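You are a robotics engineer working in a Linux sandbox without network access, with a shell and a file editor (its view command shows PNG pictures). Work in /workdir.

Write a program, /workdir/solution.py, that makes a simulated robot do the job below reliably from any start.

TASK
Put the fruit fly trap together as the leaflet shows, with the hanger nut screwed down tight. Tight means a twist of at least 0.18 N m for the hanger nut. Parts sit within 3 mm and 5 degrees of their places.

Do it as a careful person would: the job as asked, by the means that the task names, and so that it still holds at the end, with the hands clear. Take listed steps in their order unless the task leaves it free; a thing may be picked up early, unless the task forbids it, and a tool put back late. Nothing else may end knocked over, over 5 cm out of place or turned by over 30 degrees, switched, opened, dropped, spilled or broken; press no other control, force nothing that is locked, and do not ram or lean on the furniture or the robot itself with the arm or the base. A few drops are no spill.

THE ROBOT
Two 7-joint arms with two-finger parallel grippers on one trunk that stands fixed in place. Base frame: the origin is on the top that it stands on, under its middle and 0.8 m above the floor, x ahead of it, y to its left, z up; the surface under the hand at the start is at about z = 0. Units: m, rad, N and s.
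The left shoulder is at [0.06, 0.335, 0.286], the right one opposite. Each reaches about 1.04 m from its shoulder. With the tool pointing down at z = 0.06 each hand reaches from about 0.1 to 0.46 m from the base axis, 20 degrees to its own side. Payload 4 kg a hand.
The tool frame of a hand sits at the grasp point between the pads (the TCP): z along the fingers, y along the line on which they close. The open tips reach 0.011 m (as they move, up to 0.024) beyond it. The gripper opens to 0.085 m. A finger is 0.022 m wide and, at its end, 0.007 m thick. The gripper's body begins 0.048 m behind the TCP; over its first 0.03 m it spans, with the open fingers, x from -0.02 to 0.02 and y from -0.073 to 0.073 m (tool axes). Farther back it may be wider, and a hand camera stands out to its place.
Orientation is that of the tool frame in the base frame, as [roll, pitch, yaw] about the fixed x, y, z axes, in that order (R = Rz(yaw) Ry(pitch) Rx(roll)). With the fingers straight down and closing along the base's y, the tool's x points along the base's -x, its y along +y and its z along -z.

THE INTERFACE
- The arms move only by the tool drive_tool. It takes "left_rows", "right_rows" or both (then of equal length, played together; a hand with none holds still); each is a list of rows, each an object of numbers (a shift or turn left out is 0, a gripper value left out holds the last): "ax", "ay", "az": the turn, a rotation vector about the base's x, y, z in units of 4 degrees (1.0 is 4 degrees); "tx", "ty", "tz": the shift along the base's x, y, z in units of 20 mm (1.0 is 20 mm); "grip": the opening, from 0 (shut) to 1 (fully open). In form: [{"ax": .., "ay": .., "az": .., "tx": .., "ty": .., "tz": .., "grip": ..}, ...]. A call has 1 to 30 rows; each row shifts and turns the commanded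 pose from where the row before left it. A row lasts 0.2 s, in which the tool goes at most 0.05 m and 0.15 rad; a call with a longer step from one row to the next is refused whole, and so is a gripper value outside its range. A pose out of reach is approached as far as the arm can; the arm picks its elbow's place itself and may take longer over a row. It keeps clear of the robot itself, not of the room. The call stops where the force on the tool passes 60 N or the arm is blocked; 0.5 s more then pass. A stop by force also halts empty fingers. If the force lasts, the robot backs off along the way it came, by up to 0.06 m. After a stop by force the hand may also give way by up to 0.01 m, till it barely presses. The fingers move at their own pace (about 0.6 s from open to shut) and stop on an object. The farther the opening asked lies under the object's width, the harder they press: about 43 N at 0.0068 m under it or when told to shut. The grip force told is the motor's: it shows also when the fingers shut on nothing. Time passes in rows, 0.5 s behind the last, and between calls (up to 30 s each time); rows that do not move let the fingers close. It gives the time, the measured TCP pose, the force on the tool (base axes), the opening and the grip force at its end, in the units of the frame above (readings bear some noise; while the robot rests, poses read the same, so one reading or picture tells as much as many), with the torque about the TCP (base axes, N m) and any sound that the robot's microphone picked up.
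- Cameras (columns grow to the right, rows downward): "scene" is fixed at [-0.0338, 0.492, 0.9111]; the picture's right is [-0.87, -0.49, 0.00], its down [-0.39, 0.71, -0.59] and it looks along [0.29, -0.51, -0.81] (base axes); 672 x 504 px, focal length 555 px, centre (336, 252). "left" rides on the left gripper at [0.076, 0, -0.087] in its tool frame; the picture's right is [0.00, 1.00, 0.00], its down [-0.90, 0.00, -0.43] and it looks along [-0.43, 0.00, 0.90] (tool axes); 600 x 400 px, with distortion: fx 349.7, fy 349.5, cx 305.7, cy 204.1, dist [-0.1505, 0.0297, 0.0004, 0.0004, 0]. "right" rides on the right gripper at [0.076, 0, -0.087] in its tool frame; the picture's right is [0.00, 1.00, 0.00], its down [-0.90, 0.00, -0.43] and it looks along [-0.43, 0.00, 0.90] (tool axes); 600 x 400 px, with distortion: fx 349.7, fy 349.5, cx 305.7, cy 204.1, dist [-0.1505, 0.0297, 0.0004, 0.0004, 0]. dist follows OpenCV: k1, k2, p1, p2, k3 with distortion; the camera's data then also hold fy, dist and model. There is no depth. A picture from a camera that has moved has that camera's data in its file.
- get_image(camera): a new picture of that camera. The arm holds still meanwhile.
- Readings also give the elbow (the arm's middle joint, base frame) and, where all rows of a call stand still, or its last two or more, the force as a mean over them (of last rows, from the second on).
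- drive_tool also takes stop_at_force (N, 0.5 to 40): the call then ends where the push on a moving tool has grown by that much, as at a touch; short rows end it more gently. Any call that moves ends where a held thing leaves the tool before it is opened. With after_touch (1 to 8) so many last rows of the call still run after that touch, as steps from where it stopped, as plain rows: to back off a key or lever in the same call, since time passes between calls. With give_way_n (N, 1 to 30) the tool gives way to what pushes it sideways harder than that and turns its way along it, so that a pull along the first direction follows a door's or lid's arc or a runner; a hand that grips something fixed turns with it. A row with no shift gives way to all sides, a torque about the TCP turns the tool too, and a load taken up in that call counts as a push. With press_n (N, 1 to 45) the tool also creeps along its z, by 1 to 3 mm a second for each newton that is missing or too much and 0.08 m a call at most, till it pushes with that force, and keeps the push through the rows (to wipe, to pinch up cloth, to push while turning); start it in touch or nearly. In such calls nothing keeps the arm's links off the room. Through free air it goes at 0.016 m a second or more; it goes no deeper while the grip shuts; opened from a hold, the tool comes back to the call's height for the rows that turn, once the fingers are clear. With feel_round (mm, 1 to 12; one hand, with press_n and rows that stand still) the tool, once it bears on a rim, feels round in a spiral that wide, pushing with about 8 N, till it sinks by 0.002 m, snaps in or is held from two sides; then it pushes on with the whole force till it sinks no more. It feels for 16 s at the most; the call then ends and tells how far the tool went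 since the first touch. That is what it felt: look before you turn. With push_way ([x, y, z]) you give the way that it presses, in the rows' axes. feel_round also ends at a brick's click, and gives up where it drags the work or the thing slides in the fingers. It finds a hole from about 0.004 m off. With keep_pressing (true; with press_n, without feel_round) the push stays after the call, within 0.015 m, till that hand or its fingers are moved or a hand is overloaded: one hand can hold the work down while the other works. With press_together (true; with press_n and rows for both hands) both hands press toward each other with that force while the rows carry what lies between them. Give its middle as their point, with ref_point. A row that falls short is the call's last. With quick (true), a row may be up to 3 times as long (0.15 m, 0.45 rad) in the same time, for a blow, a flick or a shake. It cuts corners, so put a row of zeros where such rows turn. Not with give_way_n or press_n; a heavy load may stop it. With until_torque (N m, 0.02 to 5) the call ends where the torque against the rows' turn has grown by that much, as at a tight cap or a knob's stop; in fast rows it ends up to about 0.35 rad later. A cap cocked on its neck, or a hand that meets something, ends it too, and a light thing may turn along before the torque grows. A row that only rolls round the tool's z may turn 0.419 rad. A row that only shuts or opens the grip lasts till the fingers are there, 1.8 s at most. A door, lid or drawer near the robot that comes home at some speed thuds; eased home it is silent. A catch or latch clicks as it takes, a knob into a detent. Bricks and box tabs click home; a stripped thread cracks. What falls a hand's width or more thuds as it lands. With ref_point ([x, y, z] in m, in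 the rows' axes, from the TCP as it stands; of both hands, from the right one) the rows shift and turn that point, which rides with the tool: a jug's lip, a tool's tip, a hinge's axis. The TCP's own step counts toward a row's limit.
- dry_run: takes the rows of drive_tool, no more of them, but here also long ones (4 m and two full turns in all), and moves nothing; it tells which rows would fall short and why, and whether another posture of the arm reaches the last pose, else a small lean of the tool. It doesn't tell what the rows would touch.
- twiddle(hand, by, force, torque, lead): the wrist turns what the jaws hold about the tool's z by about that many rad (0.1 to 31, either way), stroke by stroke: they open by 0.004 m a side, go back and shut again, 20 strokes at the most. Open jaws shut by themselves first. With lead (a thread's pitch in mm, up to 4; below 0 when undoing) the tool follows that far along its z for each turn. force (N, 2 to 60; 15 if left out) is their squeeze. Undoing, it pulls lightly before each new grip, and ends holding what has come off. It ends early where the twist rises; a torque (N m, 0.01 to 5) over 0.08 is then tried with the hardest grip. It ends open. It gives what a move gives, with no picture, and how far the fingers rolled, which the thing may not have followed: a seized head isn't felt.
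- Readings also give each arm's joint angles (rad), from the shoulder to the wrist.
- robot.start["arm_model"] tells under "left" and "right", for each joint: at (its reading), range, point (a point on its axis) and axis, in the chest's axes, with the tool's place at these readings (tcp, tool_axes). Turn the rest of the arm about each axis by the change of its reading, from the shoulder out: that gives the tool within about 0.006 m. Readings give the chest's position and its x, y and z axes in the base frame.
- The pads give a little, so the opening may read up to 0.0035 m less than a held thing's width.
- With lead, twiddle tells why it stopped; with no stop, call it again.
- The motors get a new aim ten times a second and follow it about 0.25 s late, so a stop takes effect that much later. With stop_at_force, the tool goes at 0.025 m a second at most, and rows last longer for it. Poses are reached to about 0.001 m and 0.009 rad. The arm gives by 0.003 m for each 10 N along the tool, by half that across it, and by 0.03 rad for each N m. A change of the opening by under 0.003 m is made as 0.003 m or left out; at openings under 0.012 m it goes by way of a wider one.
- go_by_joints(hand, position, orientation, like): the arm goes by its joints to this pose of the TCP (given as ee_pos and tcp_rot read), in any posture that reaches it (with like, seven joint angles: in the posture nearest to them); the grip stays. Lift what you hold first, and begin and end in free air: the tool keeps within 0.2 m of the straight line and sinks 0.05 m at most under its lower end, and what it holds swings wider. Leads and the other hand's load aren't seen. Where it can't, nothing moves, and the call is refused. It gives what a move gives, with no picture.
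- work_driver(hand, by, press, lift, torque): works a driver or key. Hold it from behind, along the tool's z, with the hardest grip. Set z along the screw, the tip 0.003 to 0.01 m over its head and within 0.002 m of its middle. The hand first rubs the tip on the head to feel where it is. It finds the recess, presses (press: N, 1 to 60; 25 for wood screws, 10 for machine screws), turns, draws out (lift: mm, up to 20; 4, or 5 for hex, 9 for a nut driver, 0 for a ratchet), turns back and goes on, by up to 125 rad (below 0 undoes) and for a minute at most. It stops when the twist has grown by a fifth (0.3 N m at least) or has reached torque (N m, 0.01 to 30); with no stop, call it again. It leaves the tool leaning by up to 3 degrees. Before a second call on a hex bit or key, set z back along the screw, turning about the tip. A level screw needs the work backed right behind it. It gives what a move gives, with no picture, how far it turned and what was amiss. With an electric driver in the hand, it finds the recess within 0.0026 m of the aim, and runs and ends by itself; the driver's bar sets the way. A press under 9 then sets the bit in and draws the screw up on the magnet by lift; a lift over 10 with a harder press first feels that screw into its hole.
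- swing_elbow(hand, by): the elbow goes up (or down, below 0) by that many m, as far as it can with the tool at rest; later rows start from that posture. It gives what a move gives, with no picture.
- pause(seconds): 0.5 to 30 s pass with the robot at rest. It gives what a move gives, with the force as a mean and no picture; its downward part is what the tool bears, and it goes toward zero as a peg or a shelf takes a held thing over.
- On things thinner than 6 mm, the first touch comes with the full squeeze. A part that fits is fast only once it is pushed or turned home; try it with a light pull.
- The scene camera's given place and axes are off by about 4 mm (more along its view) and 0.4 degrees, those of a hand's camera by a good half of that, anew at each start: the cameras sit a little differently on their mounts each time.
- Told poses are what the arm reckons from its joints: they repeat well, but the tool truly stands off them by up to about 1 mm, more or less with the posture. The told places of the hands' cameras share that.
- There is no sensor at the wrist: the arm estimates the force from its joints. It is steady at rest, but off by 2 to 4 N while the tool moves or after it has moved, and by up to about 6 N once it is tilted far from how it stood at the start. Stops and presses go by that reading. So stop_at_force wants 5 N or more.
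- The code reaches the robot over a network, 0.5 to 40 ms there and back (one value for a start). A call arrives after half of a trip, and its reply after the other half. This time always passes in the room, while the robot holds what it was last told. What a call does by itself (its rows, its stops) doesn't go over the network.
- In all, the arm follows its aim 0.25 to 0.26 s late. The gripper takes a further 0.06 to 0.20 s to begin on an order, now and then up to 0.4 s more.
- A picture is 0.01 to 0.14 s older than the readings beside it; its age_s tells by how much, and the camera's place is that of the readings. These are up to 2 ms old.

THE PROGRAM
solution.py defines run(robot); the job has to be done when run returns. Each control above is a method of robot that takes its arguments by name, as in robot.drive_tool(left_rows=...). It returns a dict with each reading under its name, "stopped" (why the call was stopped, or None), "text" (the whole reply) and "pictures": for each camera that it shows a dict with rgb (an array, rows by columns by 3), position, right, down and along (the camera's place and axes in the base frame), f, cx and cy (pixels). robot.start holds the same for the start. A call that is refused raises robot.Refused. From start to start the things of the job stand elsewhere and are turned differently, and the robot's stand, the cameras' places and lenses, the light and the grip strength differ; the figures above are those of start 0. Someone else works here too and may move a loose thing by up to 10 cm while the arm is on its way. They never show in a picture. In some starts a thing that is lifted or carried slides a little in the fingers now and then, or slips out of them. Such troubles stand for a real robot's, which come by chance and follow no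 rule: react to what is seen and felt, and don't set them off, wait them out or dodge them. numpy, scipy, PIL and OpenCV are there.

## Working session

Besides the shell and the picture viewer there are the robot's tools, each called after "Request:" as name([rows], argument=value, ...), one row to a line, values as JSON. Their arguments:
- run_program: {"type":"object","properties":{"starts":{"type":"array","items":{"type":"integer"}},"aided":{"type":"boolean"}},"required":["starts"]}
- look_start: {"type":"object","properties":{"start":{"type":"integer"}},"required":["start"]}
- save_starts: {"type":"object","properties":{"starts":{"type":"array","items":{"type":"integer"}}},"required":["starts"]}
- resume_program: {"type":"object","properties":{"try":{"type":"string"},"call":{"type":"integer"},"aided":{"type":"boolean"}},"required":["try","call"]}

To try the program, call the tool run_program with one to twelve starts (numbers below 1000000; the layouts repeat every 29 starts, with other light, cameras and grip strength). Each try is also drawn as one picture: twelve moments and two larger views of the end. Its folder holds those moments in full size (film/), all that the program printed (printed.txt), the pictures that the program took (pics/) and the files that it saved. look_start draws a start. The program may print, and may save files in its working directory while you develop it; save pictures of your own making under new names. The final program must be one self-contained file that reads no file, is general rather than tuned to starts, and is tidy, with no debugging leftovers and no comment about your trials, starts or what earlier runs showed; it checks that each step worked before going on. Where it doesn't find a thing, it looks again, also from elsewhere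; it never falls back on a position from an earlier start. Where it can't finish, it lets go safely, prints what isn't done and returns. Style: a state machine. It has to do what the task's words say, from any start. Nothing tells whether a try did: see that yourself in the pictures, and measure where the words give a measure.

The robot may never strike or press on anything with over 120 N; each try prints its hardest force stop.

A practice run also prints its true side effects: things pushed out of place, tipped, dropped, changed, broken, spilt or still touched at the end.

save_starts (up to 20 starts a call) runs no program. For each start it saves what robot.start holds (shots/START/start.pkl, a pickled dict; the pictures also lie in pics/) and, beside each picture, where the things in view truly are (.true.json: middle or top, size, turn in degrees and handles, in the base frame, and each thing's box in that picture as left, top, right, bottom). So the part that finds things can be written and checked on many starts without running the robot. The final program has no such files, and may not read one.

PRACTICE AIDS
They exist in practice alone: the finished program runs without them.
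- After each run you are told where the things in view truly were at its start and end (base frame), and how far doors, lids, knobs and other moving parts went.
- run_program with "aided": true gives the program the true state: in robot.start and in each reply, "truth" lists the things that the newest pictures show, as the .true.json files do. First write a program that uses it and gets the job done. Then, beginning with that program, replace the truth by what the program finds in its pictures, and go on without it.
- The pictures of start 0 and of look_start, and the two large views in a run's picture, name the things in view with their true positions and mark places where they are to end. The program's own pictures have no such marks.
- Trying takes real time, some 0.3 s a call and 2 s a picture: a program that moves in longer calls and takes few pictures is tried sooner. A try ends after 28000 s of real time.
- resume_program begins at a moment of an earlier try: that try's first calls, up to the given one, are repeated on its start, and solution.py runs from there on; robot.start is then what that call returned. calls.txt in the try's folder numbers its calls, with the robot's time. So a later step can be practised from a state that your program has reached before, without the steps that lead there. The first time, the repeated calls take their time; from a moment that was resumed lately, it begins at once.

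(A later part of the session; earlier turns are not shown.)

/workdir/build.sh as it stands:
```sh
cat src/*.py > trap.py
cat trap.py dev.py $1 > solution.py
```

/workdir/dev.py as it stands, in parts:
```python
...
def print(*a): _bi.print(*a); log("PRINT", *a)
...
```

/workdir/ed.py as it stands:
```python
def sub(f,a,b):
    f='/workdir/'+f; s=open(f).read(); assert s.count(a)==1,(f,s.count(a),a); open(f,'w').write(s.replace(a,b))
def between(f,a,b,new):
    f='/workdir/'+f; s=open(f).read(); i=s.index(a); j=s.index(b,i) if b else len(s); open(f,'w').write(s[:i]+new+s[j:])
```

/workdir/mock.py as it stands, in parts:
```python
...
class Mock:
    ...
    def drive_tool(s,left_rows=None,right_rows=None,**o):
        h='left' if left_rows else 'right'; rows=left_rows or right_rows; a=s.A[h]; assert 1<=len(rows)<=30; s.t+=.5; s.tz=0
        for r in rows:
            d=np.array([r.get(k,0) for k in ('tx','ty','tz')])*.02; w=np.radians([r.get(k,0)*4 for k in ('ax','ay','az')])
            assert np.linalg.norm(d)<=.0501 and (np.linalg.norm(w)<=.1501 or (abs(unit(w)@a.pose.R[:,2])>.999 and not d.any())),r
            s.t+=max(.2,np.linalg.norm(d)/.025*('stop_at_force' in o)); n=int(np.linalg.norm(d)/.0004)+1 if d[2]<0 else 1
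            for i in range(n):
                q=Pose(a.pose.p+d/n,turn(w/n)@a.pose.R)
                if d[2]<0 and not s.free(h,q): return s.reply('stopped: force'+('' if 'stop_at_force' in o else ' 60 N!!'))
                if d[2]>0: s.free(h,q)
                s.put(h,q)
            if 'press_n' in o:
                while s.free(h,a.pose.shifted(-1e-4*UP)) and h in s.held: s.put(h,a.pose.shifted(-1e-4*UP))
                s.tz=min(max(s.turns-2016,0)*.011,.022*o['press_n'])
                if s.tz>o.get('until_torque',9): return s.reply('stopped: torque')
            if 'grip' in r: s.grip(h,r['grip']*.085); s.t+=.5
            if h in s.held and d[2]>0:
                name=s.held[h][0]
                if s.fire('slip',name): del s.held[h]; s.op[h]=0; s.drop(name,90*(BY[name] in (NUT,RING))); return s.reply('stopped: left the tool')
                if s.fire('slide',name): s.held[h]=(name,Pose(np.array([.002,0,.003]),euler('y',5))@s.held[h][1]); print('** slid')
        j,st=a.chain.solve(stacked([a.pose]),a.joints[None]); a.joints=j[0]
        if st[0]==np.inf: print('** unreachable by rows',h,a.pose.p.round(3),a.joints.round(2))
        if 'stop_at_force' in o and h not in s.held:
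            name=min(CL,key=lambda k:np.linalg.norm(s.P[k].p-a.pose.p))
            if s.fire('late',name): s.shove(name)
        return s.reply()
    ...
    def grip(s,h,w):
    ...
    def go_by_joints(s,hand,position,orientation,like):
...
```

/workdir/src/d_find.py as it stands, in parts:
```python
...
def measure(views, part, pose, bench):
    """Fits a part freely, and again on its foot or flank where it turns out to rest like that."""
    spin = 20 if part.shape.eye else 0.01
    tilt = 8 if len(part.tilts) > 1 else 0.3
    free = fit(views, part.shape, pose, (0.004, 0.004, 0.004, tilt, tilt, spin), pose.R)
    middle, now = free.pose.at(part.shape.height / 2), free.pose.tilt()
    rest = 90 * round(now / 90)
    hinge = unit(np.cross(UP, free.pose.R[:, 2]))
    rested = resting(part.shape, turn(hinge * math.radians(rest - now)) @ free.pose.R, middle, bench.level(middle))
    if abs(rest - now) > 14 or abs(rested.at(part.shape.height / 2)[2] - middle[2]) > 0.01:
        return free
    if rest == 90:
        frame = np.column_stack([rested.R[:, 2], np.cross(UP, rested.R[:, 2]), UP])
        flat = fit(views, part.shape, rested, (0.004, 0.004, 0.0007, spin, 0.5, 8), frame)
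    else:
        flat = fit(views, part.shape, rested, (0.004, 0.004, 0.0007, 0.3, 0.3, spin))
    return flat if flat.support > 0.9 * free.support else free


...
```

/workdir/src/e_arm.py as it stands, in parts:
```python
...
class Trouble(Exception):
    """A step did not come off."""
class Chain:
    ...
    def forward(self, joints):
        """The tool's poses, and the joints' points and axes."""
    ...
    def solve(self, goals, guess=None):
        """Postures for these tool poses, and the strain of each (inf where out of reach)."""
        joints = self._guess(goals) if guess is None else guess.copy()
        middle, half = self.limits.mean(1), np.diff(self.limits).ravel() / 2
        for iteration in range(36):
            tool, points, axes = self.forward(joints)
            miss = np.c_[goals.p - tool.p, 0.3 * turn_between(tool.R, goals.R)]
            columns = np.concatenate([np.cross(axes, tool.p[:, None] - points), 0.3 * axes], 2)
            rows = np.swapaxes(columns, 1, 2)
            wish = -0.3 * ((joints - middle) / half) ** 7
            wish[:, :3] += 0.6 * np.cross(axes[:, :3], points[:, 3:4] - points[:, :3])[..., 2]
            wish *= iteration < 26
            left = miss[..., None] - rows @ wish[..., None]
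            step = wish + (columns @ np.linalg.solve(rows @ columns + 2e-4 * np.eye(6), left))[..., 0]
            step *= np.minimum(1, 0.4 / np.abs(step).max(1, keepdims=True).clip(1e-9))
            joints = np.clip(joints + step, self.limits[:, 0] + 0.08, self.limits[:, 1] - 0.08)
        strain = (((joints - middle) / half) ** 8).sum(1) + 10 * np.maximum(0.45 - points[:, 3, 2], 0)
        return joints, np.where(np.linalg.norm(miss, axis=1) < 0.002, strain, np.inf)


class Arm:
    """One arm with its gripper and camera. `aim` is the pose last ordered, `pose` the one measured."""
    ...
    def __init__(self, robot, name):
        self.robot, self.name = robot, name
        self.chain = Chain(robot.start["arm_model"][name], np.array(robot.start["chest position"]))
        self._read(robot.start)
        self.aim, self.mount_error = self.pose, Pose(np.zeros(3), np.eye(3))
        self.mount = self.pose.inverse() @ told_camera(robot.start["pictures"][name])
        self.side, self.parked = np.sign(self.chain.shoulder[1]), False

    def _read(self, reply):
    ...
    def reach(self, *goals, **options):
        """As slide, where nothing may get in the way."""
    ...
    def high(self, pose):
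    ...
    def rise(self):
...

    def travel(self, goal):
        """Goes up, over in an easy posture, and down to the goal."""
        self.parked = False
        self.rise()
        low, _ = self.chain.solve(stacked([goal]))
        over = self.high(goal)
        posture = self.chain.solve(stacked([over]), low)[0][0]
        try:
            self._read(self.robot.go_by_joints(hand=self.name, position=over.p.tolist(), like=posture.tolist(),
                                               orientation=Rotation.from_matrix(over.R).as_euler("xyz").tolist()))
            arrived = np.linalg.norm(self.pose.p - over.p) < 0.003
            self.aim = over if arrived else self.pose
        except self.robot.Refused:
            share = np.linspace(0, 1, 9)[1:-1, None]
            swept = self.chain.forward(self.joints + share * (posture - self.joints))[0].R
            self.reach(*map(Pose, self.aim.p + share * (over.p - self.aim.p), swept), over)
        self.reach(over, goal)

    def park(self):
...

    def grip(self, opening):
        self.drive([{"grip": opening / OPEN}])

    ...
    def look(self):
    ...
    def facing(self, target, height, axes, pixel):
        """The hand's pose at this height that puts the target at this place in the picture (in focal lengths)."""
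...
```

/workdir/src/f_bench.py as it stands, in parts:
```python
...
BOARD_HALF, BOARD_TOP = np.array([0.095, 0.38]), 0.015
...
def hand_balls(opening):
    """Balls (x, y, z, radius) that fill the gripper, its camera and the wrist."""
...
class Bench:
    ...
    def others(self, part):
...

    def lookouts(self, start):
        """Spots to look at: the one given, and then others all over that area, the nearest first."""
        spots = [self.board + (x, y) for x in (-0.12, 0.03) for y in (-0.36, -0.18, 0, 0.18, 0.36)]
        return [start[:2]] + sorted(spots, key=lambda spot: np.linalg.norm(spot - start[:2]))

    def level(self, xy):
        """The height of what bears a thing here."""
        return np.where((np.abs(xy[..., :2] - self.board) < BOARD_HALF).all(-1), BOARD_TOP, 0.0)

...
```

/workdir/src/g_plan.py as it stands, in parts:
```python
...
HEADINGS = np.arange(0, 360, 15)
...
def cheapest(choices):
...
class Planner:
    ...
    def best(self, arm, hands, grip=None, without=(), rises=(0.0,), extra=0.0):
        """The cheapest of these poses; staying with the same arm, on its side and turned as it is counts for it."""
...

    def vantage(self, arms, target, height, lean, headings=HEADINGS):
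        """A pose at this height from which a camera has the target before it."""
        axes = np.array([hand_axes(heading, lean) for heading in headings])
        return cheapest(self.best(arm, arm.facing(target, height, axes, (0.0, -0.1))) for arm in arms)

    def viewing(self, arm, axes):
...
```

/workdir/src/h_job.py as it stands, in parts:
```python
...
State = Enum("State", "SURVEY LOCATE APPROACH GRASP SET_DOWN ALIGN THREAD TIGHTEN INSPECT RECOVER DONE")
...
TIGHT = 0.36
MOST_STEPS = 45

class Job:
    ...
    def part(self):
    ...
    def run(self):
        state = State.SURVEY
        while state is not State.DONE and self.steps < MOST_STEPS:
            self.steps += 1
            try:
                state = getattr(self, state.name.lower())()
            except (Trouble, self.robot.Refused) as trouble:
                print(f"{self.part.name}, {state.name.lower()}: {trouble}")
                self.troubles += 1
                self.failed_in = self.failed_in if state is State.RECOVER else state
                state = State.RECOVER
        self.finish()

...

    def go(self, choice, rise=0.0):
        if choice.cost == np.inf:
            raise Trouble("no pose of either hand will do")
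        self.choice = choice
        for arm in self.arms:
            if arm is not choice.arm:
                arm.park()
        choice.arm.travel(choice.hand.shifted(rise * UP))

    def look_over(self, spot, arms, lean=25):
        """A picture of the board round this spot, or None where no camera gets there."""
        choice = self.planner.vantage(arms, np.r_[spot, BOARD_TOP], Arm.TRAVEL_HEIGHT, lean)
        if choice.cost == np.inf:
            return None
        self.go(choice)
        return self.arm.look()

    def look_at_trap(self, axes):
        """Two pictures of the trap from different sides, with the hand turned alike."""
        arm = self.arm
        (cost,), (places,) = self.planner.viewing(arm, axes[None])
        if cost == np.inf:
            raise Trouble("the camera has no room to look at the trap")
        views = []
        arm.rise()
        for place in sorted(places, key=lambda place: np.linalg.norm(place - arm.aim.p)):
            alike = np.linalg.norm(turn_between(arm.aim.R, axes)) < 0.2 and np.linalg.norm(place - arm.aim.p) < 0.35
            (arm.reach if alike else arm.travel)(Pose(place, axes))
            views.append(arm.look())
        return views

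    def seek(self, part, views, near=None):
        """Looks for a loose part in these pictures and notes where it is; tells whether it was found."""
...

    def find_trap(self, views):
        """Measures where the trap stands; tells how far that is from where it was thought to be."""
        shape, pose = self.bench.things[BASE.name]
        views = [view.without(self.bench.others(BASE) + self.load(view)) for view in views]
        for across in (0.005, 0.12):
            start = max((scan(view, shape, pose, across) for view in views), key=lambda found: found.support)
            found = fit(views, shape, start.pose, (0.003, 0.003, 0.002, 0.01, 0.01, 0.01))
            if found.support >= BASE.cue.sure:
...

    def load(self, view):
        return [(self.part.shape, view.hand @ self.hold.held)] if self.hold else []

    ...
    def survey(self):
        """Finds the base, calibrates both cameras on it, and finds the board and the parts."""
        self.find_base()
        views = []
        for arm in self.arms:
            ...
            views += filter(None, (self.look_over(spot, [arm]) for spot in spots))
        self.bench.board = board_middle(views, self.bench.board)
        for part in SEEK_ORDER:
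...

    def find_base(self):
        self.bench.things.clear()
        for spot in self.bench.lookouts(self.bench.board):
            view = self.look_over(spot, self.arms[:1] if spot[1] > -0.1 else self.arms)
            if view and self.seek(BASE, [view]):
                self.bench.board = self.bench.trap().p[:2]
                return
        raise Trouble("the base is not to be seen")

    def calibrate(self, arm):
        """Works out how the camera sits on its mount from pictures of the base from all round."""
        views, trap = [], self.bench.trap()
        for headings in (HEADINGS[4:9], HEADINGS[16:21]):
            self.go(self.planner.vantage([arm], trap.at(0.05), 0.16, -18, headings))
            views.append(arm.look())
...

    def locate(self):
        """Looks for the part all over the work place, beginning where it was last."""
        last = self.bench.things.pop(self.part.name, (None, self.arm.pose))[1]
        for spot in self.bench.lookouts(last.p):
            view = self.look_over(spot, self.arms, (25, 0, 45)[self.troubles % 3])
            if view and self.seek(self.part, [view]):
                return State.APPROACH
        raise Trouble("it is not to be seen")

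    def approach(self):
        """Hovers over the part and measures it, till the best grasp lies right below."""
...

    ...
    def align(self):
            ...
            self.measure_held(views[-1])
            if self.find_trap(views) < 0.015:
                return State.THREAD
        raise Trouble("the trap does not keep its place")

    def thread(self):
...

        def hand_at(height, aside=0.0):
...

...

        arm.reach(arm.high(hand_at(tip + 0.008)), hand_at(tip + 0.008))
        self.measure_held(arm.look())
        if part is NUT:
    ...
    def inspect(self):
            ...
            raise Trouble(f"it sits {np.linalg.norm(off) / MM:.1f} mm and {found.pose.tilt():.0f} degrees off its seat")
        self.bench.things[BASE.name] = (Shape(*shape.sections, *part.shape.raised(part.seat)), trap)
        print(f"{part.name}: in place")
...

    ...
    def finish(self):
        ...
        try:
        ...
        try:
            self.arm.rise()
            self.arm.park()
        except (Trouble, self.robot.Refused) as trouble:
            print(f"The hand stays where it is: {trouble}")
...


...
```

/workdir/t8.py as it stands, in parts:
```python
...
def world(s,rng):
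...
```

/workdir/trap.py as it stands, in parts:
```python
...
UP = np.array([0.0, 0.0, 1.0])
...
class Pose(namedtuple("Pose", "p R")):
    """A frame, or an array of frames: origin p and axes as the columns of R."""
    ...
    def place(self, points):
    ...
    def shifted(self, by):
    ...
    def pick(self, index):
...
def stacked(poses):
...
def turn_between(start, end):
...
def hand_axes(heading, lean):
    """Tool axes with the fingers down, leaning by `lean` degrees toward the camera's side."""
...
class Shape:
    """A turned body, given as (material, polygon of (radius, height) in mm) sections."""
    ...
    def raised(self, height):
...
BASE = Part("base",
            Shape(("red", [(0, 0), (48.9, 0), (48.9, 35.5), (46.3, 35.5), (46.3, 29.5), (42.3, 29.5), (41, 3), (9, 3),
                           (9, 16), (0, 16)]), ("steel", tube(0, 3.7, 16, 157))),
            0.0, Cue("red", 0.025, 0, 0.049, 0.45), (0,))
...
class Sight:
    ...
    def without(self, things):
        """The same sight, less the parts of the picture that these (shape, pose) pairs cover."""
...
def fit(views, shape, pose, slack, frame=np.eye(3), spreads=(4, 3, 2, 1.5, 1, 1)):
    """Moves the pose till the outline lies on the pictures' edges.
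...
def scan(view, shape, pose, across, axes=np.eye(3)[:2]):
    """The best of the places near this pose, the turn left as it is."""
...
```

```bash
cd /workdir && cat > e1.py <<'EOF'
from ed import *
between('src/e_arm.py','    def travel(self, goal):','    def grip(self, opening):','''    def swing(self, goal, posture):
        """Goes by the joints into this posture, or by rows that turn the hand the same way round."""
        try:
            self._read(self.robot.go_by_joints(hand=self.name, position=goal.p.tolist(), like=posture.tolist(),
                                               orientation=Rotation.from_matrix(goal.R).as_euler("xyz").tolist()))
            self.aim = goal if np.linalg.norm(self.pose.p - goal.p) < 0.003 else self.pose
        except self.robot.Refused:
            share = np.linspace(0, 1, 9)[1:-1, None]
            swept = self.chain.forward(self.joints + share * (posture - self.joints))[0].R
            self.reach(*map(Pose, self.aim.p + share * (goal.p - self.aim.p), swept), goal)

''')
sub('src/e_arm.py','''        self.side, self.parked = np.sign(self.chain.shoulder[1]), False
''','''        self.side = np.sign(self.chain.shoulder[1])
        self.parking = Pose(np.array([0.18, 0.55 * self.side, 0.36]), hand_axes(0, 0))

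    @property
    def parked(self):
        return np.linalg.norm(self.pose.p - self.parking.p) < 0.01
''')
between('src/f_bench.py','    def lookouts(self, start):','    def level(self, xy):','''    def lookouts(self, side):
        """Spots to look at that cover one side of that area: two on the board, and two before it."""
        return self.board + np.array([(-0.03, 0.14), (-0.03, 0.33), (-0.14, 0.27), (-0.14, 0.05)]) * (1, side)

''')
sub('src/g_plan.py','''    def vantage(self,''','''    def route(self, arm, goal, load):
        """Stations (pose, posture) to a place over the goal, with the swings between them clear of everything."""
        chain, over = arm.chain, arm.high(goal)
        end = chain.solve(stacked([over]), chain.solve(stacked([goal]))[0])[0][0]
        halfway = chain.forward((arm.joints + end)[None] / 2)[0].pick(0)
        straight = (arm.aim.p + over.p) / 2
        places = (halfway.p, straight, (straight + np.r_[self.bench.board, straight[2]]) / 2)
        vias = [Pose(place + rise * UP, halfway.R) for place in places for rise in (0, 0.05, 0.1)]
        postures, strains = chain.solve(stacked(vias), np.tile((arm.joints + end) / 2, (len(vias), 1)))
        balls = np.vstack([hand_balls(arm.opening), np.c_[load, np.zeros(len(load))]])

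        def merit(stations):
            joints = np.array([arm.joints] + [posture for _, posture in stations])
            centres = chain.forward(np.linspace(joints[:-1], joints[1:], 12).reshape(-1, 7))[0].place(balls[:, :3])
            over_rod = (centres[..., 2] - balls[:, 3]).min() - BOARD_TOP - BASE.shape.height
            room = min(self.bench.room(centres, balls[:, 3]).min(), over_rod, 0.025)
            return room - 0.003 * len(stations) - 0.002 * np.abs(np.diff(joints, axis=0)).max(1).sum()

        detours = [[(via, posture)] for via, posture, strain in zip(vias, postures, strains) if strain < np.inf]
        return max((stations + [(over, end)] for stations in [[]] + detours), key=merit)

    def vantage(self,''')
between('src/h_job.py','    def go(self, choice','    def look_over(','''    def travel(self, arm, goal):
        """Goes up, over, and down to the goal."""
        arm.rise()
        holding = self.hold and self.hold.arm is arm
        load = self.hold.held.place(self.part.shape.ring_points[::5]) if holding else np.empty((0, 3))
        for station in self.planner.route(arm, goal, load):
            arm.swing(*station)
        arm.reach(arm.high(goal), goal)

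    def go(self, choice, rise=0.0):
        """Takes the other arm out of the way and the chosen one to, or over, its pose."""
        if choice.cost == np.inf:
            raise Trouble("no pose of either hand will do")
        for arm in self.arms:
            if arm is not choice.arm and not arm.parked:
                self.travel(arm, arm.parking)
        self.choice = choice
        self.travel(choice.arm, choice.hand.shifted(rise * UP))

''')
sub('src/h_job.py','''    def look_over(self, spot, arms, lean=25):
        """A picture of the board round this spot, or None where no camera gets there."""
        choice = self.planner.vantage(arms, np.r_[spot, BOARD_TOP], Arm.TRAVEL_HEIGHT, lean)
        if choice.cost == np.inf:
            return None
        self.go(choice)
        return self.arm.look()
''','''    def look_over(self, arm, spots, lean=25):
        """Yields pictures of the work place round those spots that this arm's camera gets to."""
        for spot in spots:
            choice = self.planner.vantage(arm, np.r_[spot, BOARD_TOP], arm.TRAVEL_HEIGHT, lean)
            if choice.cost < np.inf:
                self.go(choice)
                yield arm.look()

    def look_for(self, part, spot):
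        """Looks at this spot and then all over the work place, at a new slant each time, till the part is found."""
        lean = (25, 0, 45)[self.troubles % 3]
        for arm in sorted(self.arms, key=lambda arm: arm is not self.arm):
            spots = [spot] * (arm is self.arm) + list(self.bench.lookouts(arm.side))
            if any(self.seek(part, [view]) for view in self.look_over(arm, spots, lean)):
                return
        raise Trouble(f"the {part.name} is not to be seen")
''')
sub('src/g_plan.py','''    def vantage(self, arms, target, height, lean, headings=HEADINGS):
        """A pose at this height from which a camera has the target before it."""
        axes = np.array([hand_axes(heading, lean) for heading in headings])
        return cheapest(self.best(arm, arm.facing(target, height, axes, (0.0, -0.1))) for arm in arms)
''','''    def vantage(self, arm, target, height, lean, headings=HEADINGS):
        """A pose at this height from which the camera has the target before it."""
        axes = np.array([hand_axes(heading, lean) for heading in headings])
        return self.best(arm, arm.facing(target, height, axes, (0.0, -0.1)))
''')
sub('src/h_job.py','''            alike = np.linalg.norm(turn_between(arm.aim.R, axes)) < 0.2 and np.linalg.norm(place - arm.aim.p) < 0.35
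            (arm.reach if alike else arm.travel)(Pose(place, axes))
''','''            if np.linalg.norm(turn_between(arm.aim.R, axes)) < 0.2 and np.linalg.norm(place - arm.aim.p) < 0.35:
                arm.reach(Pose(place, axes))
            else:
                self.travel(arm, Pose(place, axes))
''')
between('src/h_job.py','    def find_trap(self','    def load(self','''    def find_trap(self, views, *other_shapes):
        """Measures where the trap stands; tells how far that is from where it was thought to be."""
        known, pose = self.bench.things[BASE.name]
        views = [view.without(self.bench.others(BASE) + self.load(view)) for view in views]
        for across, shape in ((across, shape) for across in (0.005, 0.12) for shape in (*other_shapes, known)):
            start = max((scan(view, shape, pose, across) for view in views), key=lambda found: found.support)
            found = fit(views, shape, start.pose, (0.003, 0.003, 0.002, 0.01, 0.01, 0.01))
            if found.support >= BASE.cue.sure:
                self.bench.things[BASE.name] = (known, Pose(np.r_[found.pose.p[:2], self.bench.level(found.pose.p)], pose.R))
                return np.linalg.norm((found.pose.p - pose.p)[:2])
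        raise Trouble("the trap is not to be seen")

''')
between('src/h_job.py','        self.find_base()\n','        self.bench.board = board_middle','''        self.bench.things.clear()
        self.look_for(BASE, self.bench.board)
        self.bench.board = self.bench.trap().p[:2]
        views = []
        for arm in self.arms:
            self.calibrate(arm)
            views += self.look_over(arm, self.bench.lookouts(arm.side)[:2])
''')
between('src/h_job.py','    def find_base(self):','    def calibrate(','')
sub('src/h_job.py','self.planner.vantage([arm], trap.at','self.planner.vantage(arm, trap.at')
between('src/h_job.py','    def locate(self):','    def approach(','''    def locate(self):
        """Looks for the part, beginning where it was last."""
        _, last = self.bench.things.pop(self.part.name, (None, self.arm.pose))
        self.look_for(self.part, last.p[:2])
        return State.APPROACH

''')
sub('src/h_job.py','''        self.find_trap(views)
        shape, trap = self.bench.things[BASE.name]
''','''        grown = Shape(*self.bench.things[BASE.name][0].sections, *part.shape.raised(part.seat))
        self.find_trap(views, grown)
        trap = self.bench.trap()
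''')
sub('src/h_job.py','''(Shape(*shape.sections, *part.shape.raised(part.seat)), trap)''','(grown, trap)')
sub('src/h_job.py','''            self.arm.rise()
            self.arm.park()
''','''            self.travel(self.arm, self.arm.parking)
''')
sub('src/h_job.py','MOST_STEPS = 45','MOST_STEPS, MOST_TROUBLES = 45, 9')
sub('src/h_job.py','self.steps < MOST_STEPS:','self.steps < MOST_STEPS and self.troubles < MOST_TROUBLES:')
EOF
python3 e1.py && sh build.sh && export OMP_NUM_THREADS=1 && grep -n "parked" t8.py t9.py t10.py mock.py | head; time python3 mock.py 14
```

```text
** threaded strainer disc e 0.51
strainer disc: in place
** threaded lure holder e 0.59
lure holder: in place
** swing right room 0.053 low 0.244 [ 0.2  0.1  0.   2.1 -0.1  1.5 -0.2] [-1.2  0.3 -0.9  2.3 -0.6  1.3  2.5]
** threaded lure ring e 0.46
** unreachable by rows right [0.288 0.042 0.109] [ 0.41  0.73  0.    2.29 -1.64  0.95  2.97]
** unreachable by rows right [0.288 0.042 0.101] [ 0.53  0.76  0.17  2.3  -1.66  1.06  2.97]
** unreachable by rows right [0.288 0.042 0.101] [ 0.56  0.76  0.21  2.3  -1.66  1.09  2.97]
lure ring: in place
sleeve: in place
** threaded entry plate e 0.44
entry plate: in place
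** threaded rain shield e 0.38
rain shield: in place
** swing left room 0.035 low 0.233 [ 1.9  0.6  0.3  1.6  0.7  1.4 -2.2] [ 1.2  0.4  0.   1.5 -0.   1.2  0.6]
** miss hanger nut e 8.37
** threaded hanger nut e 0.47
** unreachable by rows left [0.285 0.055 0.21 ] [ 1.62  1.37  2.27  1.93 -1.04  1.96 -2.97]
** unreachable by rows left [0.285 0.055 0.21 ] [ 1.62  1.37  2.27  1.93 -1.04  1.96 -2.97]
** unreachable by rows left [0.285 0.055 0.208] [ 1.62  1.38  2.27  1.93 -1.04  1.96 -2.97]
** unreachable by rows left [0.285 0.055 0.208] [ 1.62  1.38  2.27  1.93 -1.04  1.96 -2.97]
** unreachable by rows left [0.285 0.055 0.208] [ 0.25  1.42 -2.22  1.89  1.15  1.96  2.97]
** unreachable by rows left [0.285 0.055 0.208] [ 0.25  1.42 -2.22  1.89  1.15  1.96  2.97]
** unreachable by rows left [0.285 0.055 0.206] [ 1.62  1.38  2.27  1.94 -1.05  1.96 -2.97]
** unreachable by rows left [0.285 0.055 0.206] [ 1.62  1.38  2.27  1.94 -1.05  1.96 -2.97]
** unreachable by rows left [0.285 0.055 0.204] [ 1.62  1.38  2.27  1.94 -1.05  1.96 -2.97]
** unreachable by rows left [0.285 0.055 0.204] [ 1.62  1.38  2.27  1.94 -1.05  1.96 -2.97]
hanger nut: in place
The trap is together and the hanger nut is tight.
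14 t 611 on 7 turns 2067 pics 66 calls 330 cpu 44
real	0m46.050s
user	0m43.942s
sys	0m0.555s
```

```bash
cd /workdir && cat > e1.py <<'EOF'
from ed import *
sub('src/h_job.py','''        arm.reach(arm.high(hand_at(tip + 0.008)), hand_at(tip + 0.008))
''','''        self.travel(arm, hand_at(tip + 0.008))
''')
sub('mock.py','''            if 'press_n' in o:
''','''            if w.any(): a.joints=a.chain.solve(stacked([a.pose]),a.joints[None])[0][0]
            if 'press_n' in o:
''')
EOF
python3 e1.py && sh build.sh && export OMP_NUM_THREADS=1 && time python3 mock.py 14
```

```text
** threaded strainer disc e 0.51
strainer disc: in place
** threaded lure holder e 0.58
lure holder: in place
** swing right room 0.053 low 0.244 [ 0.2  0.1  0.   2.1 -0.1  1.5 -0.2] [-1.2  0.3 -0.9  2.3 -0.6  1.3  2.4]
** threaded lure ring e 0.38
** unreachable by rows right [0.288 0.043 0.109] [ 0.41  0.73  0.01  2.29 -1.63  0.95  2.97]
** unreachable by rows right [0.288 0.043 0.101] [ 0.53  0.76  0.16  2.29 -1.66  1.05  2.97]
** unreachable by rows right [0.288 0.043 0.101] [ 0.56  0.76  0.2   2.29 -1.66  1.08  2.97]
lure ring: in place
sleeve: in place
** threaded entry plate e 0.46
entry plate: in place
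** threaded rain shield e 0.41
rain shield: in place
** swing left room 0.034 low 0.233 [ 1.9  0.6  0.3  1.6  0.7  1.4 -2.2] [ 1.2  0.4  0.   1.5 -0.   1.2  0.6]
** miss hanger nut e 8.23
** threaded hanger nut e 0.39
hanger nut: in place
The trap is together and the hanger nut is tight.
14 t 608 on 7 turns 2058 pics 66 calls 332 cpu 47
real	0m47.579s
user	0m46.743s
sys	0m0.333s
```

```bash
cd /workdir && cat > e1.py <<'EOF'
from ed import *
sub('src/h_job.py','''        self.travel(arm, hand_at(tip + 0.008))
''','''        self.travel(arm, hand_at(seat), tip + 0.008 - seat)
''')
sub('src/h_job.py','''    def travel(self, arm, goal):
        """Goes up, over, and down to the goal."""''','''    def travel(self, arm, goal, rise=0.0):
        """Goes up, over in the posture that suits the goal, and down to `rise` above it."""''')
sub('src/h_job.py','''        arm.reach(arm.high(goal), goal)''','''        arm.reach(arm.high(goal), goal.shifted(rise * UP))''')
sub('src/h_job.py','''choice.hand.shifted(rise * UP))''','''choice.hand, rise)''')
EOF
python3 e1.py && sh build.sh && export OMP_NUM_THREADS=1 && (python3 mock.py 14 > o1.txt & python3 mock.py 3 > o2.txt; wait; cat o1.txt o2.txt)
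```

```text
** threaded strainer disc e 0.51
strainer disc: in place
** threaded lure holder e 0.59
lure holder: in place
** swing right room 0.053 low 0.244 [ 0.2  0.1  0.   2.1 -0.1  1.5 -0.2] [-1.2  0.3 -0.9  2.3 -0.6  1.3  2.4]
** threaded lure ring e 0.39
** unreachable by rows right [0.288 0.043 0.109] [ 0.41  0.73  0.    2.29 -1.63  0.94  2.97]
** unreachable by rows right [0.288 0.043 0.101] [ 0.53  0.76  0.16  2.29 -1.66  1.05  2.97]
** unreachable by rows right [0.288 0.043 0.101] [ 0.56  0.76  0.2   2.29 -1.66  1.08  2.97]
lure ring: in place
sleeve: in place
** threaded entry plate e 0.44
entry plate: in place
** threaded rain shield e 0.41
rain shield: in place
** swing left room 0.034 low 0.233 [ 1.9  0.6  0.3  1.6  0.7  1.4 -2.2] [ 1.2  0.4  0.   1.5 -0.   1.2  0.6]
** miss hanger nut e 8.20
** threaded hanger nut e 0.39
hanger nut: in place
The trap is together and the hanger nut is tight.
14 t 609 on 7 turns 2058 pics 66 calls 332 cpu 39
** miss strainer disc e 1.50
** miss strainer disc e 3.48
** miss strainer disc e 2.41
** threaded strainer disc e 0.90
strainer disc: in place
** miss lure holder e 1.59
** miss lure holder e 3.62
** miss lure holder e 2.47
** threaded lure holder e 0.96
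lure holder: in place
** miss lure ring e 1.68
** miss lure ring e 3.67
** miss lure ring e 2.45
** threaded lure ring e 0.76
lure ring: in place
** swing right room 0.070 low 0.244 [ 0.1  0.3 -0.3  1.9 -0.4  1.4  2.3] [ 1.1  0.3 -0.   1.7 -0.3  0.8  0.8]
sleeve: in place
** threaded entry plate e 1.37
entry plate: in place
** threaded rain shield e 1.12
rain shield: in place
** miss hanger nut e 7.79
** threaded hanger nut e 0.90
hanger nut: in place
The trap is together and the hanger nut is tight.
3 t 642 on 7 turns 2062 pics 67 calls 365 cpu 40
```

```bash
cd /workdir && cut -c1-220 mk/3/log.txt | grep -v "drive\|go_by" | head -40; grep -n -A25 "STATE align lure ring" mk/14/log.txt | cut -c1-170
```

```text
[  0     0] clock 00:45:37
[  0     0] STATE survey strainer disc left  cost 0.0 cpu 0 real 0 board 
[  5     8]   search v1 base sup 0.78 [234.7, 56.7, 92.9] t0 ERR [-0.3, 1.7, -0.6] tilt 0/0
[ 18    39]   fit calibrate [2, 3, 4, 5] base sup 0.85 [234.9, 55.1, 14.5] d [0.6, -2.0, 0.1] t0.4 ERR [0.3, -0.3, -0.5] tilt 0/0 mount [0.9, -2.4, -0.7] [-4.3, -7.8, -1.1]
[ 41    86]   fit calibrate [8, 9, 10, 11] base sup 0.84 [234.9, 55.1, 14.6] d [0.0, -0.0, 0.2] t0.4 ERR [0.3, -0.3, -0.4] tilt 0/0 mount [-1.8, 6.5, 0.7] [-4.1, -1.5, -2.8]
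[ 47    93]   search v12 entry plate sup 0.94 [235.0, -75.1, 30.7] t0 ERR [0.0, -0.1, -0.3] tilt 0/0
[ 47    93]   search v13 entry plate sup 0.42 [234.9, -75.3, 31.1] t0 ERR [-0.1, -0.3, 0.1] tilt 0/0
[ 47    93]   search v6 rain shield sup 0.82 [245.0, 318.1, 33.1] t0 ERR [-0.0, 0.1, 0.1] tilt 0/0
[ 47    93]   search v7 rain shield sup 0.81 [244.9, 318.1, 32.4] t0 ERR [-0.1, 0.1, -0.6] tilt 0/0
[ 47    93]   search v12 lure holder sup 0.94 [280.1, -288.4, 24.8] t0 ERR [0.1, -0.4, -0.2] tilt 0/0
[ 47    93]   search v13 lure holder sup 0.91 [280.1, -288.1, 24.6] t0 ERR [0.1, -0.1, -0.4] tilt 0/0
[ 47    93]   search v12 lure ring sup 0.91 [143.0, -67.0, 30.6] t0 ERR [-0.0, -0.0, -0.4] tilt 0/0
[ 47    93]   search v12 strainer disc sup 0.67 [190.1, -206.9, 26.9] t0 ERR [0.1, 0.1, -0.1] tilt 0/0
[ 47    93]   search v13 strainer disc sup 0.67 [190.0, -207.3, 26.8] t0 ERR [0.0, -0.3, -0.2] tilt 0/0
[ 47    93]   search v6 sleeve sup 0.80 [235.0, 183.1, 48.9] t0 ERR [-0.0, 0.1, -0.1] tilt 0/0
[ 47    93]   search v12 sleeve sup 0.45 [234.7, 182.4, 49.0] t0 ERR [-0.3, -0.6, 0.0] tilt 0/0
[ 47    93]   search v6 hanger nut sup 0.73 [158.0, 198.0, 28.6] t90 ERR [0.0, 0.0, -0.4] tilt 90/90
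[ 47    93]   search v7 hanger nut sup 0.79 [158.1, 198.4, 28.7] t90 ERR [0.1, 0.4, -0.3] tilt 90/90
[ 47    93] STATE approach strainer disc right  cost 0.4 cpu 10 real 10 board [234.3, 55.1]
[ 51   101]   search v14 entry plate sup 0.59 [234.7, -74.8, 30.8] t0 ERR [-0.3, 0.2, -0.2] tilt 0/0
[ 51   101]   search v14 lure ring sup 0.93 [142.7, -66.8, 30.6] t0 ERR [-0.3, 0.2, -0.4] tilt 0/0
[ 51   101]   search v14 strainer disc sup 0.64 [189.8, -207.0, 26.7] t0 ERR [-0.2, 0.0, -0.3] tilt 0/0
[ 51   101] STATE grasp strainer disc right 37 cost 0.5 cpu 12 real 12 board 
[ 55   108]   fit grasp [15] strainer disc sup 0.66 [189.5, -206.8, 14.7] d [-0.3, 0.1, 0.0] t0.1 ERR [-0.5, 0.2, -0.3] tilt 0/0 
[ 57   110] STATE align strainer disc right 37 cost 0.5 cpu 12 real 12 board 
[ 63   117]   fit measure_held [17] strainer disc sup 0.66 [357.7, 145.1, 232.6] d [-0.2, 0.2, 0.1] t0.1 ERR [-0.4, 0.3, -0.2] tilt 0/0 
[ 63   117]   fit measure_held [17] strainer disc sup 0.66 [357.7, 145.1, 232.6] d [0.6, -0.3, -0.1] t0.1 ERR [-0.4, 0.3, -0.2] tilt 0/0 
[ 63   117]   fit find_trap [16, 17] base sup 0.80 [234.8, 55.1, 14.8] d [-0.0, -0.0, 0.2] t0.4 ERR [0.3, -0.3, -0.2] tilt 0/0 
[ 63   117] STATE thread strainer disc right 37 cost 0.2 cpu 13 real 13 board 
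[ 66   121]   fit measure_held [18] strainer disc sup 0.62 [234.9, 54.9, 180.0] d [-0.0, 0.0, -0.0] t0.0 ERR [-0.4, 0.3, -0.2] tilt 0/0 
[ 66   121]   fit measure_held [18] strainer disc sup 0.62 [234.9, 54.9, 180.0] d [-0.0, 0.0, -0.0] t0.0 ERR [-0.4, 0.3, -0.2] tilt 0/0 
[ 81   143] STATE inspect strainer disc right 37 cost 0.2 cpu 13 real 13 board 
[ 86   149]   fit find_trap [19, 20] base sup 0.73 [234.9, 55.0, 14.7] d [0.0, -0.0, -0.3] t0.4 ERR [0.3, -0.4, -0.3] tilt 0/0 
[ 86   149]   fit inspect [19, 20] strainer disc sup 0.57 [235.0, 54.9, 30.3] d [0.0, -0.0, -0.7] t0.6 ERR [-0.1, -0.0, -0.7] tilt 1/0 
[ 86   149]   fit inspect [19, 20] strainer disc sup 0.58 [235.0, 54.9, 30.4] d [0.0, 0.0, -6.6] t0.6 ERR [-0.1, -0.0, -0.6] tilt 1/0 
[ 86   149]   fit inspect [19, 20] strainer disc sup 0.36 [235.0, 55.0, 43.8] d [-0.1, 0.1, 0.8] t2.7 ERR [0.4, -0.3, 12.8] tilt 3/0 
[ 86   149] PRINT strainer disc: in place
[ 86   149] STATE approach lure holder right 37 cost 0.2 cpu 14 real 14 board [234.3, 55.1]
[ 91   166]   search v21 lure holder sup 0.93 [280.0, -288.3, 25.0] t0 ERR [-0.0, -0.3, -0.0] tilt 0/0
[ 91   166] STATE grasp lure holder right 37 cost 1.6 cpu 16 real 16 board 
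105:[117   204] STATE align lure ring right 55 cost 1.4 cpu 19 real 19 board 
106-[119   214]    go_by r   [234.4, -211.5, 265.0] h105 F [0, 0, 0] Tz 0.04 op 0.0294 
107-[123   217]   fit measure_held [31] lure ring sup 0.92 [461.3, -137.4, 229.1] d [0.0, -0.2, 0.2] t0.2 ERR [-0.0, 0.2, -0.1] tilt 0/180 
108-[123   217]   fit measure_held [31] lure ring sup 0.92 [461.3, -137.4, 229.1] d [0.0, -0.2, 0.2] t0.2 ERR [-0.0, 0.2, -0.1] tilt 0/180 
109-[123   217]   fit find_trap [30, 31] base sup 0.79 [285.1, 55.2, 14.9] d [-0.0, 0.1, -0.1] t0.2 ERR [-0.2, 0.1, -0.1] tilt 0/0 
110-[123   217] STATE thread lure ring right 55 cost 1.2 cpu 19 real 19 board 
111-[124   219]    go_by r   [288.2, 42.8, 265.0] h105 F [0, 0, 0] Tz 0.03 op 0.0294 
112-[126   221]   fit measure_held [32] lure ring sup 0.86 [284.8, 55.1, 180.0] d [-0.1, -0.0, 0.0] t0.1 ERR [-0.1, 0.2, -0.1] tilt 0/180 
113-[126   221]   fit measure_held [32] lure ring sup 0.86 [284.8, 55.1, 180.0] d [-0.1, -0.0, 0.0] t0.1 ERR [-0.1, 0.2, -0.1] tilt 0/180 
114-[128   225]    drive r {'stop_at_force': 6}  [287.8, 42.7, 187.9] h105 F [0, 0, 0] Tz 0.12 op 0.0294 
115-[130   229]    drive r {'stop_at_force': 6}  [287.9, 42.7, 108.9] h105 F [0, 0, 0] Tz 0.11 op 0.0294 
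116-[131   231]    drive r {'stop_at_force': 6}  [287.9, 42.7, 100.9] h105 F [0, 0, 0] Tz -0.0 op 0.0294 
117-[132   232]    drive r  grip [287.9, 42.7, 100.9] h105 F [0, 0, 0] Tz 0.1 op 0.048 
118-[132   232] STATE inspect lure ring right 55 cost 1.2 cpu 20 real 19 board 
119-[137   239]   fit find_trap [33, 34] base sup 0.79 [285.1, 55.1, 15.0] d [0.0, -0.0, -0.0] t0.2 ERR [-0.2, 0.0, -0.0] tilt 0/0 
120-[137   239]   fit inspect [33, 34] lure ring sup 0.65 [285.0, 55.0, 57.8] d [0.0, -0.1, -0.2] t0.4 ERR [0.0, 0.1, -0.2] tilt 0/0 
121-[137   239]   fit inspect [33, 34] lure ring sup 0.65 [285.0, 55.0, 57.9] d [0.1, -0.1, -6.1] t0.4 ERR [0.0, 0.1, -0.1] tilt 0/0 
122-[137   239]   fit inspect [33, 34] lure ring sup 0.50 [285.0, 55.2, 70.9] d [0.1, 0.1, 0.9] t0.6 ERR [0.1, 0.0, 12.9] tilt 1/0 
123-[137   239] PRINT lure ring: in place
124-[137   239] STATE approach sleeve right 55 cost 1.2 cpu 20 real 20 board [284.5, 55.2]
125-[138   242]    go_by r   [339.4, 32.1, 265.0] h92 F [0, 0, 0] Tz 0.0 op 0.048 
126-[139   245]    go_by r   [325.5, 166.0, 265.0] h75 F [0, 0, 0] Tz 0.06 op 0.048 
127-[141   248]    drive r  grip [325.5, 166.0, 187.4] h75 F [0, 0, 0] Tz -0.08 op 0.085 
128-[142   248]   search v35 rain shield sup 0.81 [295.0, 318.1, 32.9] t0 ERR [0.0, 0.1, -0.1] tilt 0/0
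129-[142   248]   search v35 sleeve sup 0.70 [285.0, 183.0, 49.4] t0 ERR [0.0, -0.0, 0.4] tilt 0/0
130-[142   248] STATE grasp sleeve right 22 cost 0.2 cpu 22 real 21 board 
```

```bash
cd /workdir && cat > e1.py <<'EOF'
from ed import *
sub('src/e_arm.py','strain = (((joints - middle) / half) ** 8).sum(1)','strain = (((joints - middle) / (0.92 * half)) ** 10).sum(1)')
sub('src/d_find.py','''(0.004, 0.004, 0.0007, 0.3, 0.3, spin))''','''(0.004, 0.004, 0.0007, 0.01, 0.01, spin))''')
sub('src/h_job.py','''        views, trap = [], self.bench.trap()
''','''        views, trap = [], Pose(self.bench.trap().p, np.eye(3))
''')
EOF
python3 e1.py && sh build.sh && export OMP_NUM_THREADS=1 && (python3 mock.py 14 > o1.txt & python3 mock.py 3 > o2.txt; wait; cat o1.txt o2.txt)
```

```text
** threaded strainer disc e 0.07
strainer disc: in place
** threaded lure holder e 0.10
lure holder: in place
** swing right room 0.053 low 0.244 [ 0.2  0.1  0.   2.1 -0.1  1.5 -0.2] [-1.2  0.3 -0.9  2.3 -0.6  1.3  2.4]
** threaded lure ring e 0.11
** unreachable by rows right [0.288 0.043 0.109] [ 0.4   0.73 -0.    2.29 -1.63  0.95  2.97]
** unreachable by rows right [0.288 0.043 0.101] [ 0.52  0.76  0.15  2.29 -1.65  1.05  2.97]
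** unreachable by rows right [0.288 0.043 0.101] [ 0.55  0.76  0.19  2.29 -1.66  1.08  2.97]
lure ring: in place
sleeve: in place
** threaded entry plate e 0.04
entry plate: in place
** threaded rain shield e 0.04
rain shield: in place
** swing left room 0.033 low 0.233 [ 1.9  0.6  0.3  1.6  0.7  1.4 -2.2] [ 1.2  0.4  0.   1.5 -0.   1.2  0.6]
** miss hanger nut e 8.10
** threaded hanger nut e 0.10
hanger nut: in place
The trap is together and the hanger nut is tight.
14 t 604 on 7 turns 2058 pics 66 calls 332 cpu 38
** threaded strainer disc e 0.15
strainer disc: in place
** threaded lure holder e 0.16
lure holder: in place
** threaded lure ring e 0.19
lure ring: in place
sleeve: in place
** threaded entry plate e 0.07
entry plate: in place
** threaded rain shield e 0.06
rain shield: in place
** miss hanger nut e 8.02
** threaded hanger nut e 0.23
hanger nut: in place
The trap is together and the hanger nut is tight.
3 t 610 on 7 turns 2061 pics 66 calls 332 cpu 38
```

```bash
cd /workdir && cat > t11.py <<'EOF'
from t8 import *
arms,b,_=world(14,np.random.default_rng(0)); a=arms[1]
np.set_printoptions(precision=2,suppress=True)
print(a.chain.limits)
for h in range(0,360,15):
    g=Pose(np.array([.288,.043,.101]),hand_axes(h,55))
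    j,s=a.chain.solve(stacked([g])); j2,s2=a.chain.solve(stacked([a.high(g)]),j); j3,s3=a.chain.solve(stacked([g]),j2)
    print(h,j[0],s,j2[0],s2,s3)
EOF
python3 t11.py
```

```text
[[-3.05  3.05]
 [-2.2   2.2 ]
 [-3.05  3.05]
 [ 0.03  2.53]
 [-3.05  3.05]
 [-2.04  2.04]
 [-3.05  3.05]]
0 [ 2.13  0.9   0.71  2.13  0.98  0.52 -2.54] [0.48] [ 1.96  0.41  0.42  2.02  0.99  1.03 -2.22] [0.14] [0.71]
15 [ 2.39  1.15  1.17  2.35  0.47 -0.11 -1.92] [0.71] [ 2.33  0.36  0.91  2.22  1.15  0.68 -2.18] [0.37] [inf]
30 [ 1.04  0.92 -0.7   2.45  2.07  1.5  -2.97] [inf] [ 0.88  0.24 -0.76  2.35  1.63  0.95 -2.36] [0.69] [inf]
45 [ 0.79  0.97 -0.76  2.45  2.44  1.58 -2.82] [inf] [ 0.28  0.21 -1.17  2.45  2.01  0.72 -2.36] [inf] [inf]
60 [ 0.85  0.77 -0.17  2.45 -0.01 -1.34  0.14] [inf] [ 0.64  0.03 -0.34  2.45  0.12 -0.38 -0.06] [inf] [inf]
75 [ 1.18  0.88  0.72  2.45 -2.34  1.52  2.91] [inf] [ 1.52  0.09  0.93  2.45 -1.93  0.67  2.42] [inf] [inf]
90 [-0.21  1.14 -1.03  2.45  0.05 -0.48  1.28] [inf] [-0.54  0.69 -1.5   2.32 -0.17  0.04  1.07] [0.36] [inf]
105 [-0.3   1.18 -1.1   2.26 -0.55 -0.02  2.08] [0.25] [-0.26  0.45 -0.88  2.15 -1.03  0.69  2.14] [0.12] [0.26]
120 [-0.05  0.94 -0.66  2.05 -0.88  0.58  2.49] [0.32] [ 0.05  0.47 -0.49  1.95 -0.91  1.04  2.2 ] [0.09] [0.47]
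135 [ 0.14  0.92 -0.46  1.84 -0.71  0.91  2.44] [0.25] [ 0.19  0.57 -0.38  1.74 -0.76  1.27  2.21] [0.11] [0.3]
150 [ 0.27  0.97 -0.39  1.62 -0.55  1.16  2.42] [0.23] [ 0.28  0.68 -0.37  1.52 -0.62  1.47  2.22] [0.18] [0.25]
165 [ 0.37  1.04 -0.37  1.4  -0.41  1.39  2.42] [0.27] [ 0.35  0.8  -0.43  1.3  -0.47  1.66  2.23] [0.39] [0.28]
180 [ 0.47  1.13 -0.4   1.19 -0.27  1.6   2.45] [0.45] [ 0.43  0.92 -0.52  1.09 -0.31  1.86  2.25] [1.] [0.44]
195 [ 0.57  1.21 -0.45  1.   -0.12  1.79  2.5 ] [1.06] [ 0.52  1.03 -0.64  0.87 -0.13  1.96  2.29] [inf] [1.06]
210 [ 0.68  1.27 -0.48  0.84  0.04  1.96  2.61] [2.41] [ 0.69  1.14 -0.6   0.55 -0.02  1.96  2.44] [inf] [2.41]
225 [ 0.81  1.31 -0.43  0.71  0.15  1.96  2.79] [inf] [ 0.93  1.31 -0.39  0.11  0.08  1.96  2.77] [inf] [inf]
240 [ 1.14  1.3   0.38  0.68 -0.23  1.96 -2.96] [inf] [ 1.01  1.32  0.46  0.11 -0.35  1.96 -2.97] [inf] [inf]
255 [ 1.27  1.28  0.46  0.76 -0.13  1.96 -2.74] [inf] [ 1.14  1.28  0.55  0.11 -0.15  1.96 -2.68] [inf] [inf]
270 [ 1.4   1.24  0.5   0.89 -0.01  1.93 -2.57] [2.04] [ 1.41  1.08  0.64  0.67  0.04  1.96 -2.39] [inf] [2.04]
285 [ 1.51  1.17  0.47  1.06  0.13  1.75 -2.47] [0.81] [ 1.56  0.98  0.64  0.95  0.17  1.96 -2.26] [inf] [0.81]
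300 [ 1.6   1.09  0.42  1.25  0.29  1.55 -2.42] [0.38] [ 1.65  0.87  0.53  1.15  0.34  1.81 -2.22] [0.81] [0.37]
315 [ 1.7   1.01  0.39  1.46  0.43  1.34 -2.4 ] [0.25] [ 1.72  0.76  0.44  1.37  0.5   1.62 -2.21] [0.33] [0.26]
330 [ 1.8   0.94  0.41  1.68  0.59  1.12 -2.41] [0.24] [ 1.78  0.64  0.37  1.59  0.65  1.43 -2.21] [0.17] [0.26]
345 [ 1.93  0.88  0.48  1.9   0.76  0.86 -2.46] [0.29] [ 1.85  0.52  0.36  1.8   0.81  1.24 -2.22] [0.13] [0.34]
```

```bash
cd /workdir && cat > e1.py <<'EOF'
from ed import *
sub('src/e_arm.py','''        return joints, np.where(np.linalg.norm(miss''','''        strain += 1.5 * np.exp(-(joints[:, 5] / 0.4) ** 2)
        return joints, np.where(np.linalg.norm(miss''')
EOF
python3 e1.py && sh build.sh && export OMP_NUM_THREADS=1 && (python3 mock.py 14 > o1.txt & python3 mock.py 7 > o2.txt; wait; cat o1.txt o2.txt)
```

```text
** threaded strainer disc e 0.07
strainer disc: in place
** threaded lure holder e 0.08
lure holder: in place
** swing right room 0.053 low 0.244 [ 0.2  0.1  0.   2.1 -0.1  1.5 -0.2] [-0.8  0.3 -0.8  2.2 -0.6  1.2  2.4]
** threaded lure ring e 0.11
lure ring: in place
** swing right room -0.007 low 0.265 [-0.4  0.7 -0.5  1.6 -0.5  1.5  2.3] [ 0.4  0.4 -0.3  1.4 -0.5  1.5  1.5]
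sleeve: in place
** threaded entry plate e 0.08
entry plate: in place
** threaded rain shield e 0.04
rain shield: in place
** swing left room 0.033 low 0.233 [ 1.9  0.6  0.3  1.6  0.7  1.4 -2.2] [ 1.2  0.4  0.   1.5 -0.   1.2  0.6]
** miss hanger nut e 8.42
** threaded hanger nut e 0.44
hanger nut: in place
The trap is together and the hanger nut is tight.
14 t 620 on 7 turns 2057 pics 66 calls 333 cpu 38
** threaded strainer disc e 0.05
strainer disc: in place
** threaded lure holder e 0.10
lure holder: in place
** threaded lure ring e 0.05
lure ring: in place
sleeve: in place
** swing left room 0.038 low 0.242 [ 0.3 -0.1 -0.1  2.2 -0.4  1.3  2.2] [ 1.6  0.4  0.2  1.6  0.6  1.2 -1.9]
** threaded entry plate e 0.12
entry plate: in place
** threaded rain shield e 0.10
rain shield: in place
** swing right room 0.054 low 0.232 [ 1.6  0.6  0.1  1.3  0.5  1.2 -1.7] [ 1.   0.9 -0.1  0.7 -0.3  1.7 -1.1]
** swing right room 0.091 low 0.241 [ 1.   0.9 -0.1  0.7 -0.3  1.8 -1.1] [ 1.5  0.7  0.2  1.1  0.3  1.6 -1.5]
** miss hanger nut e 7.91
** threaded hanger nut e 0.11
hanger nut: in place
The trap is together and the hanger nut is tight.
7 t 703 on 7 turns 2067 pics 75 calls 391 cpu 46
```

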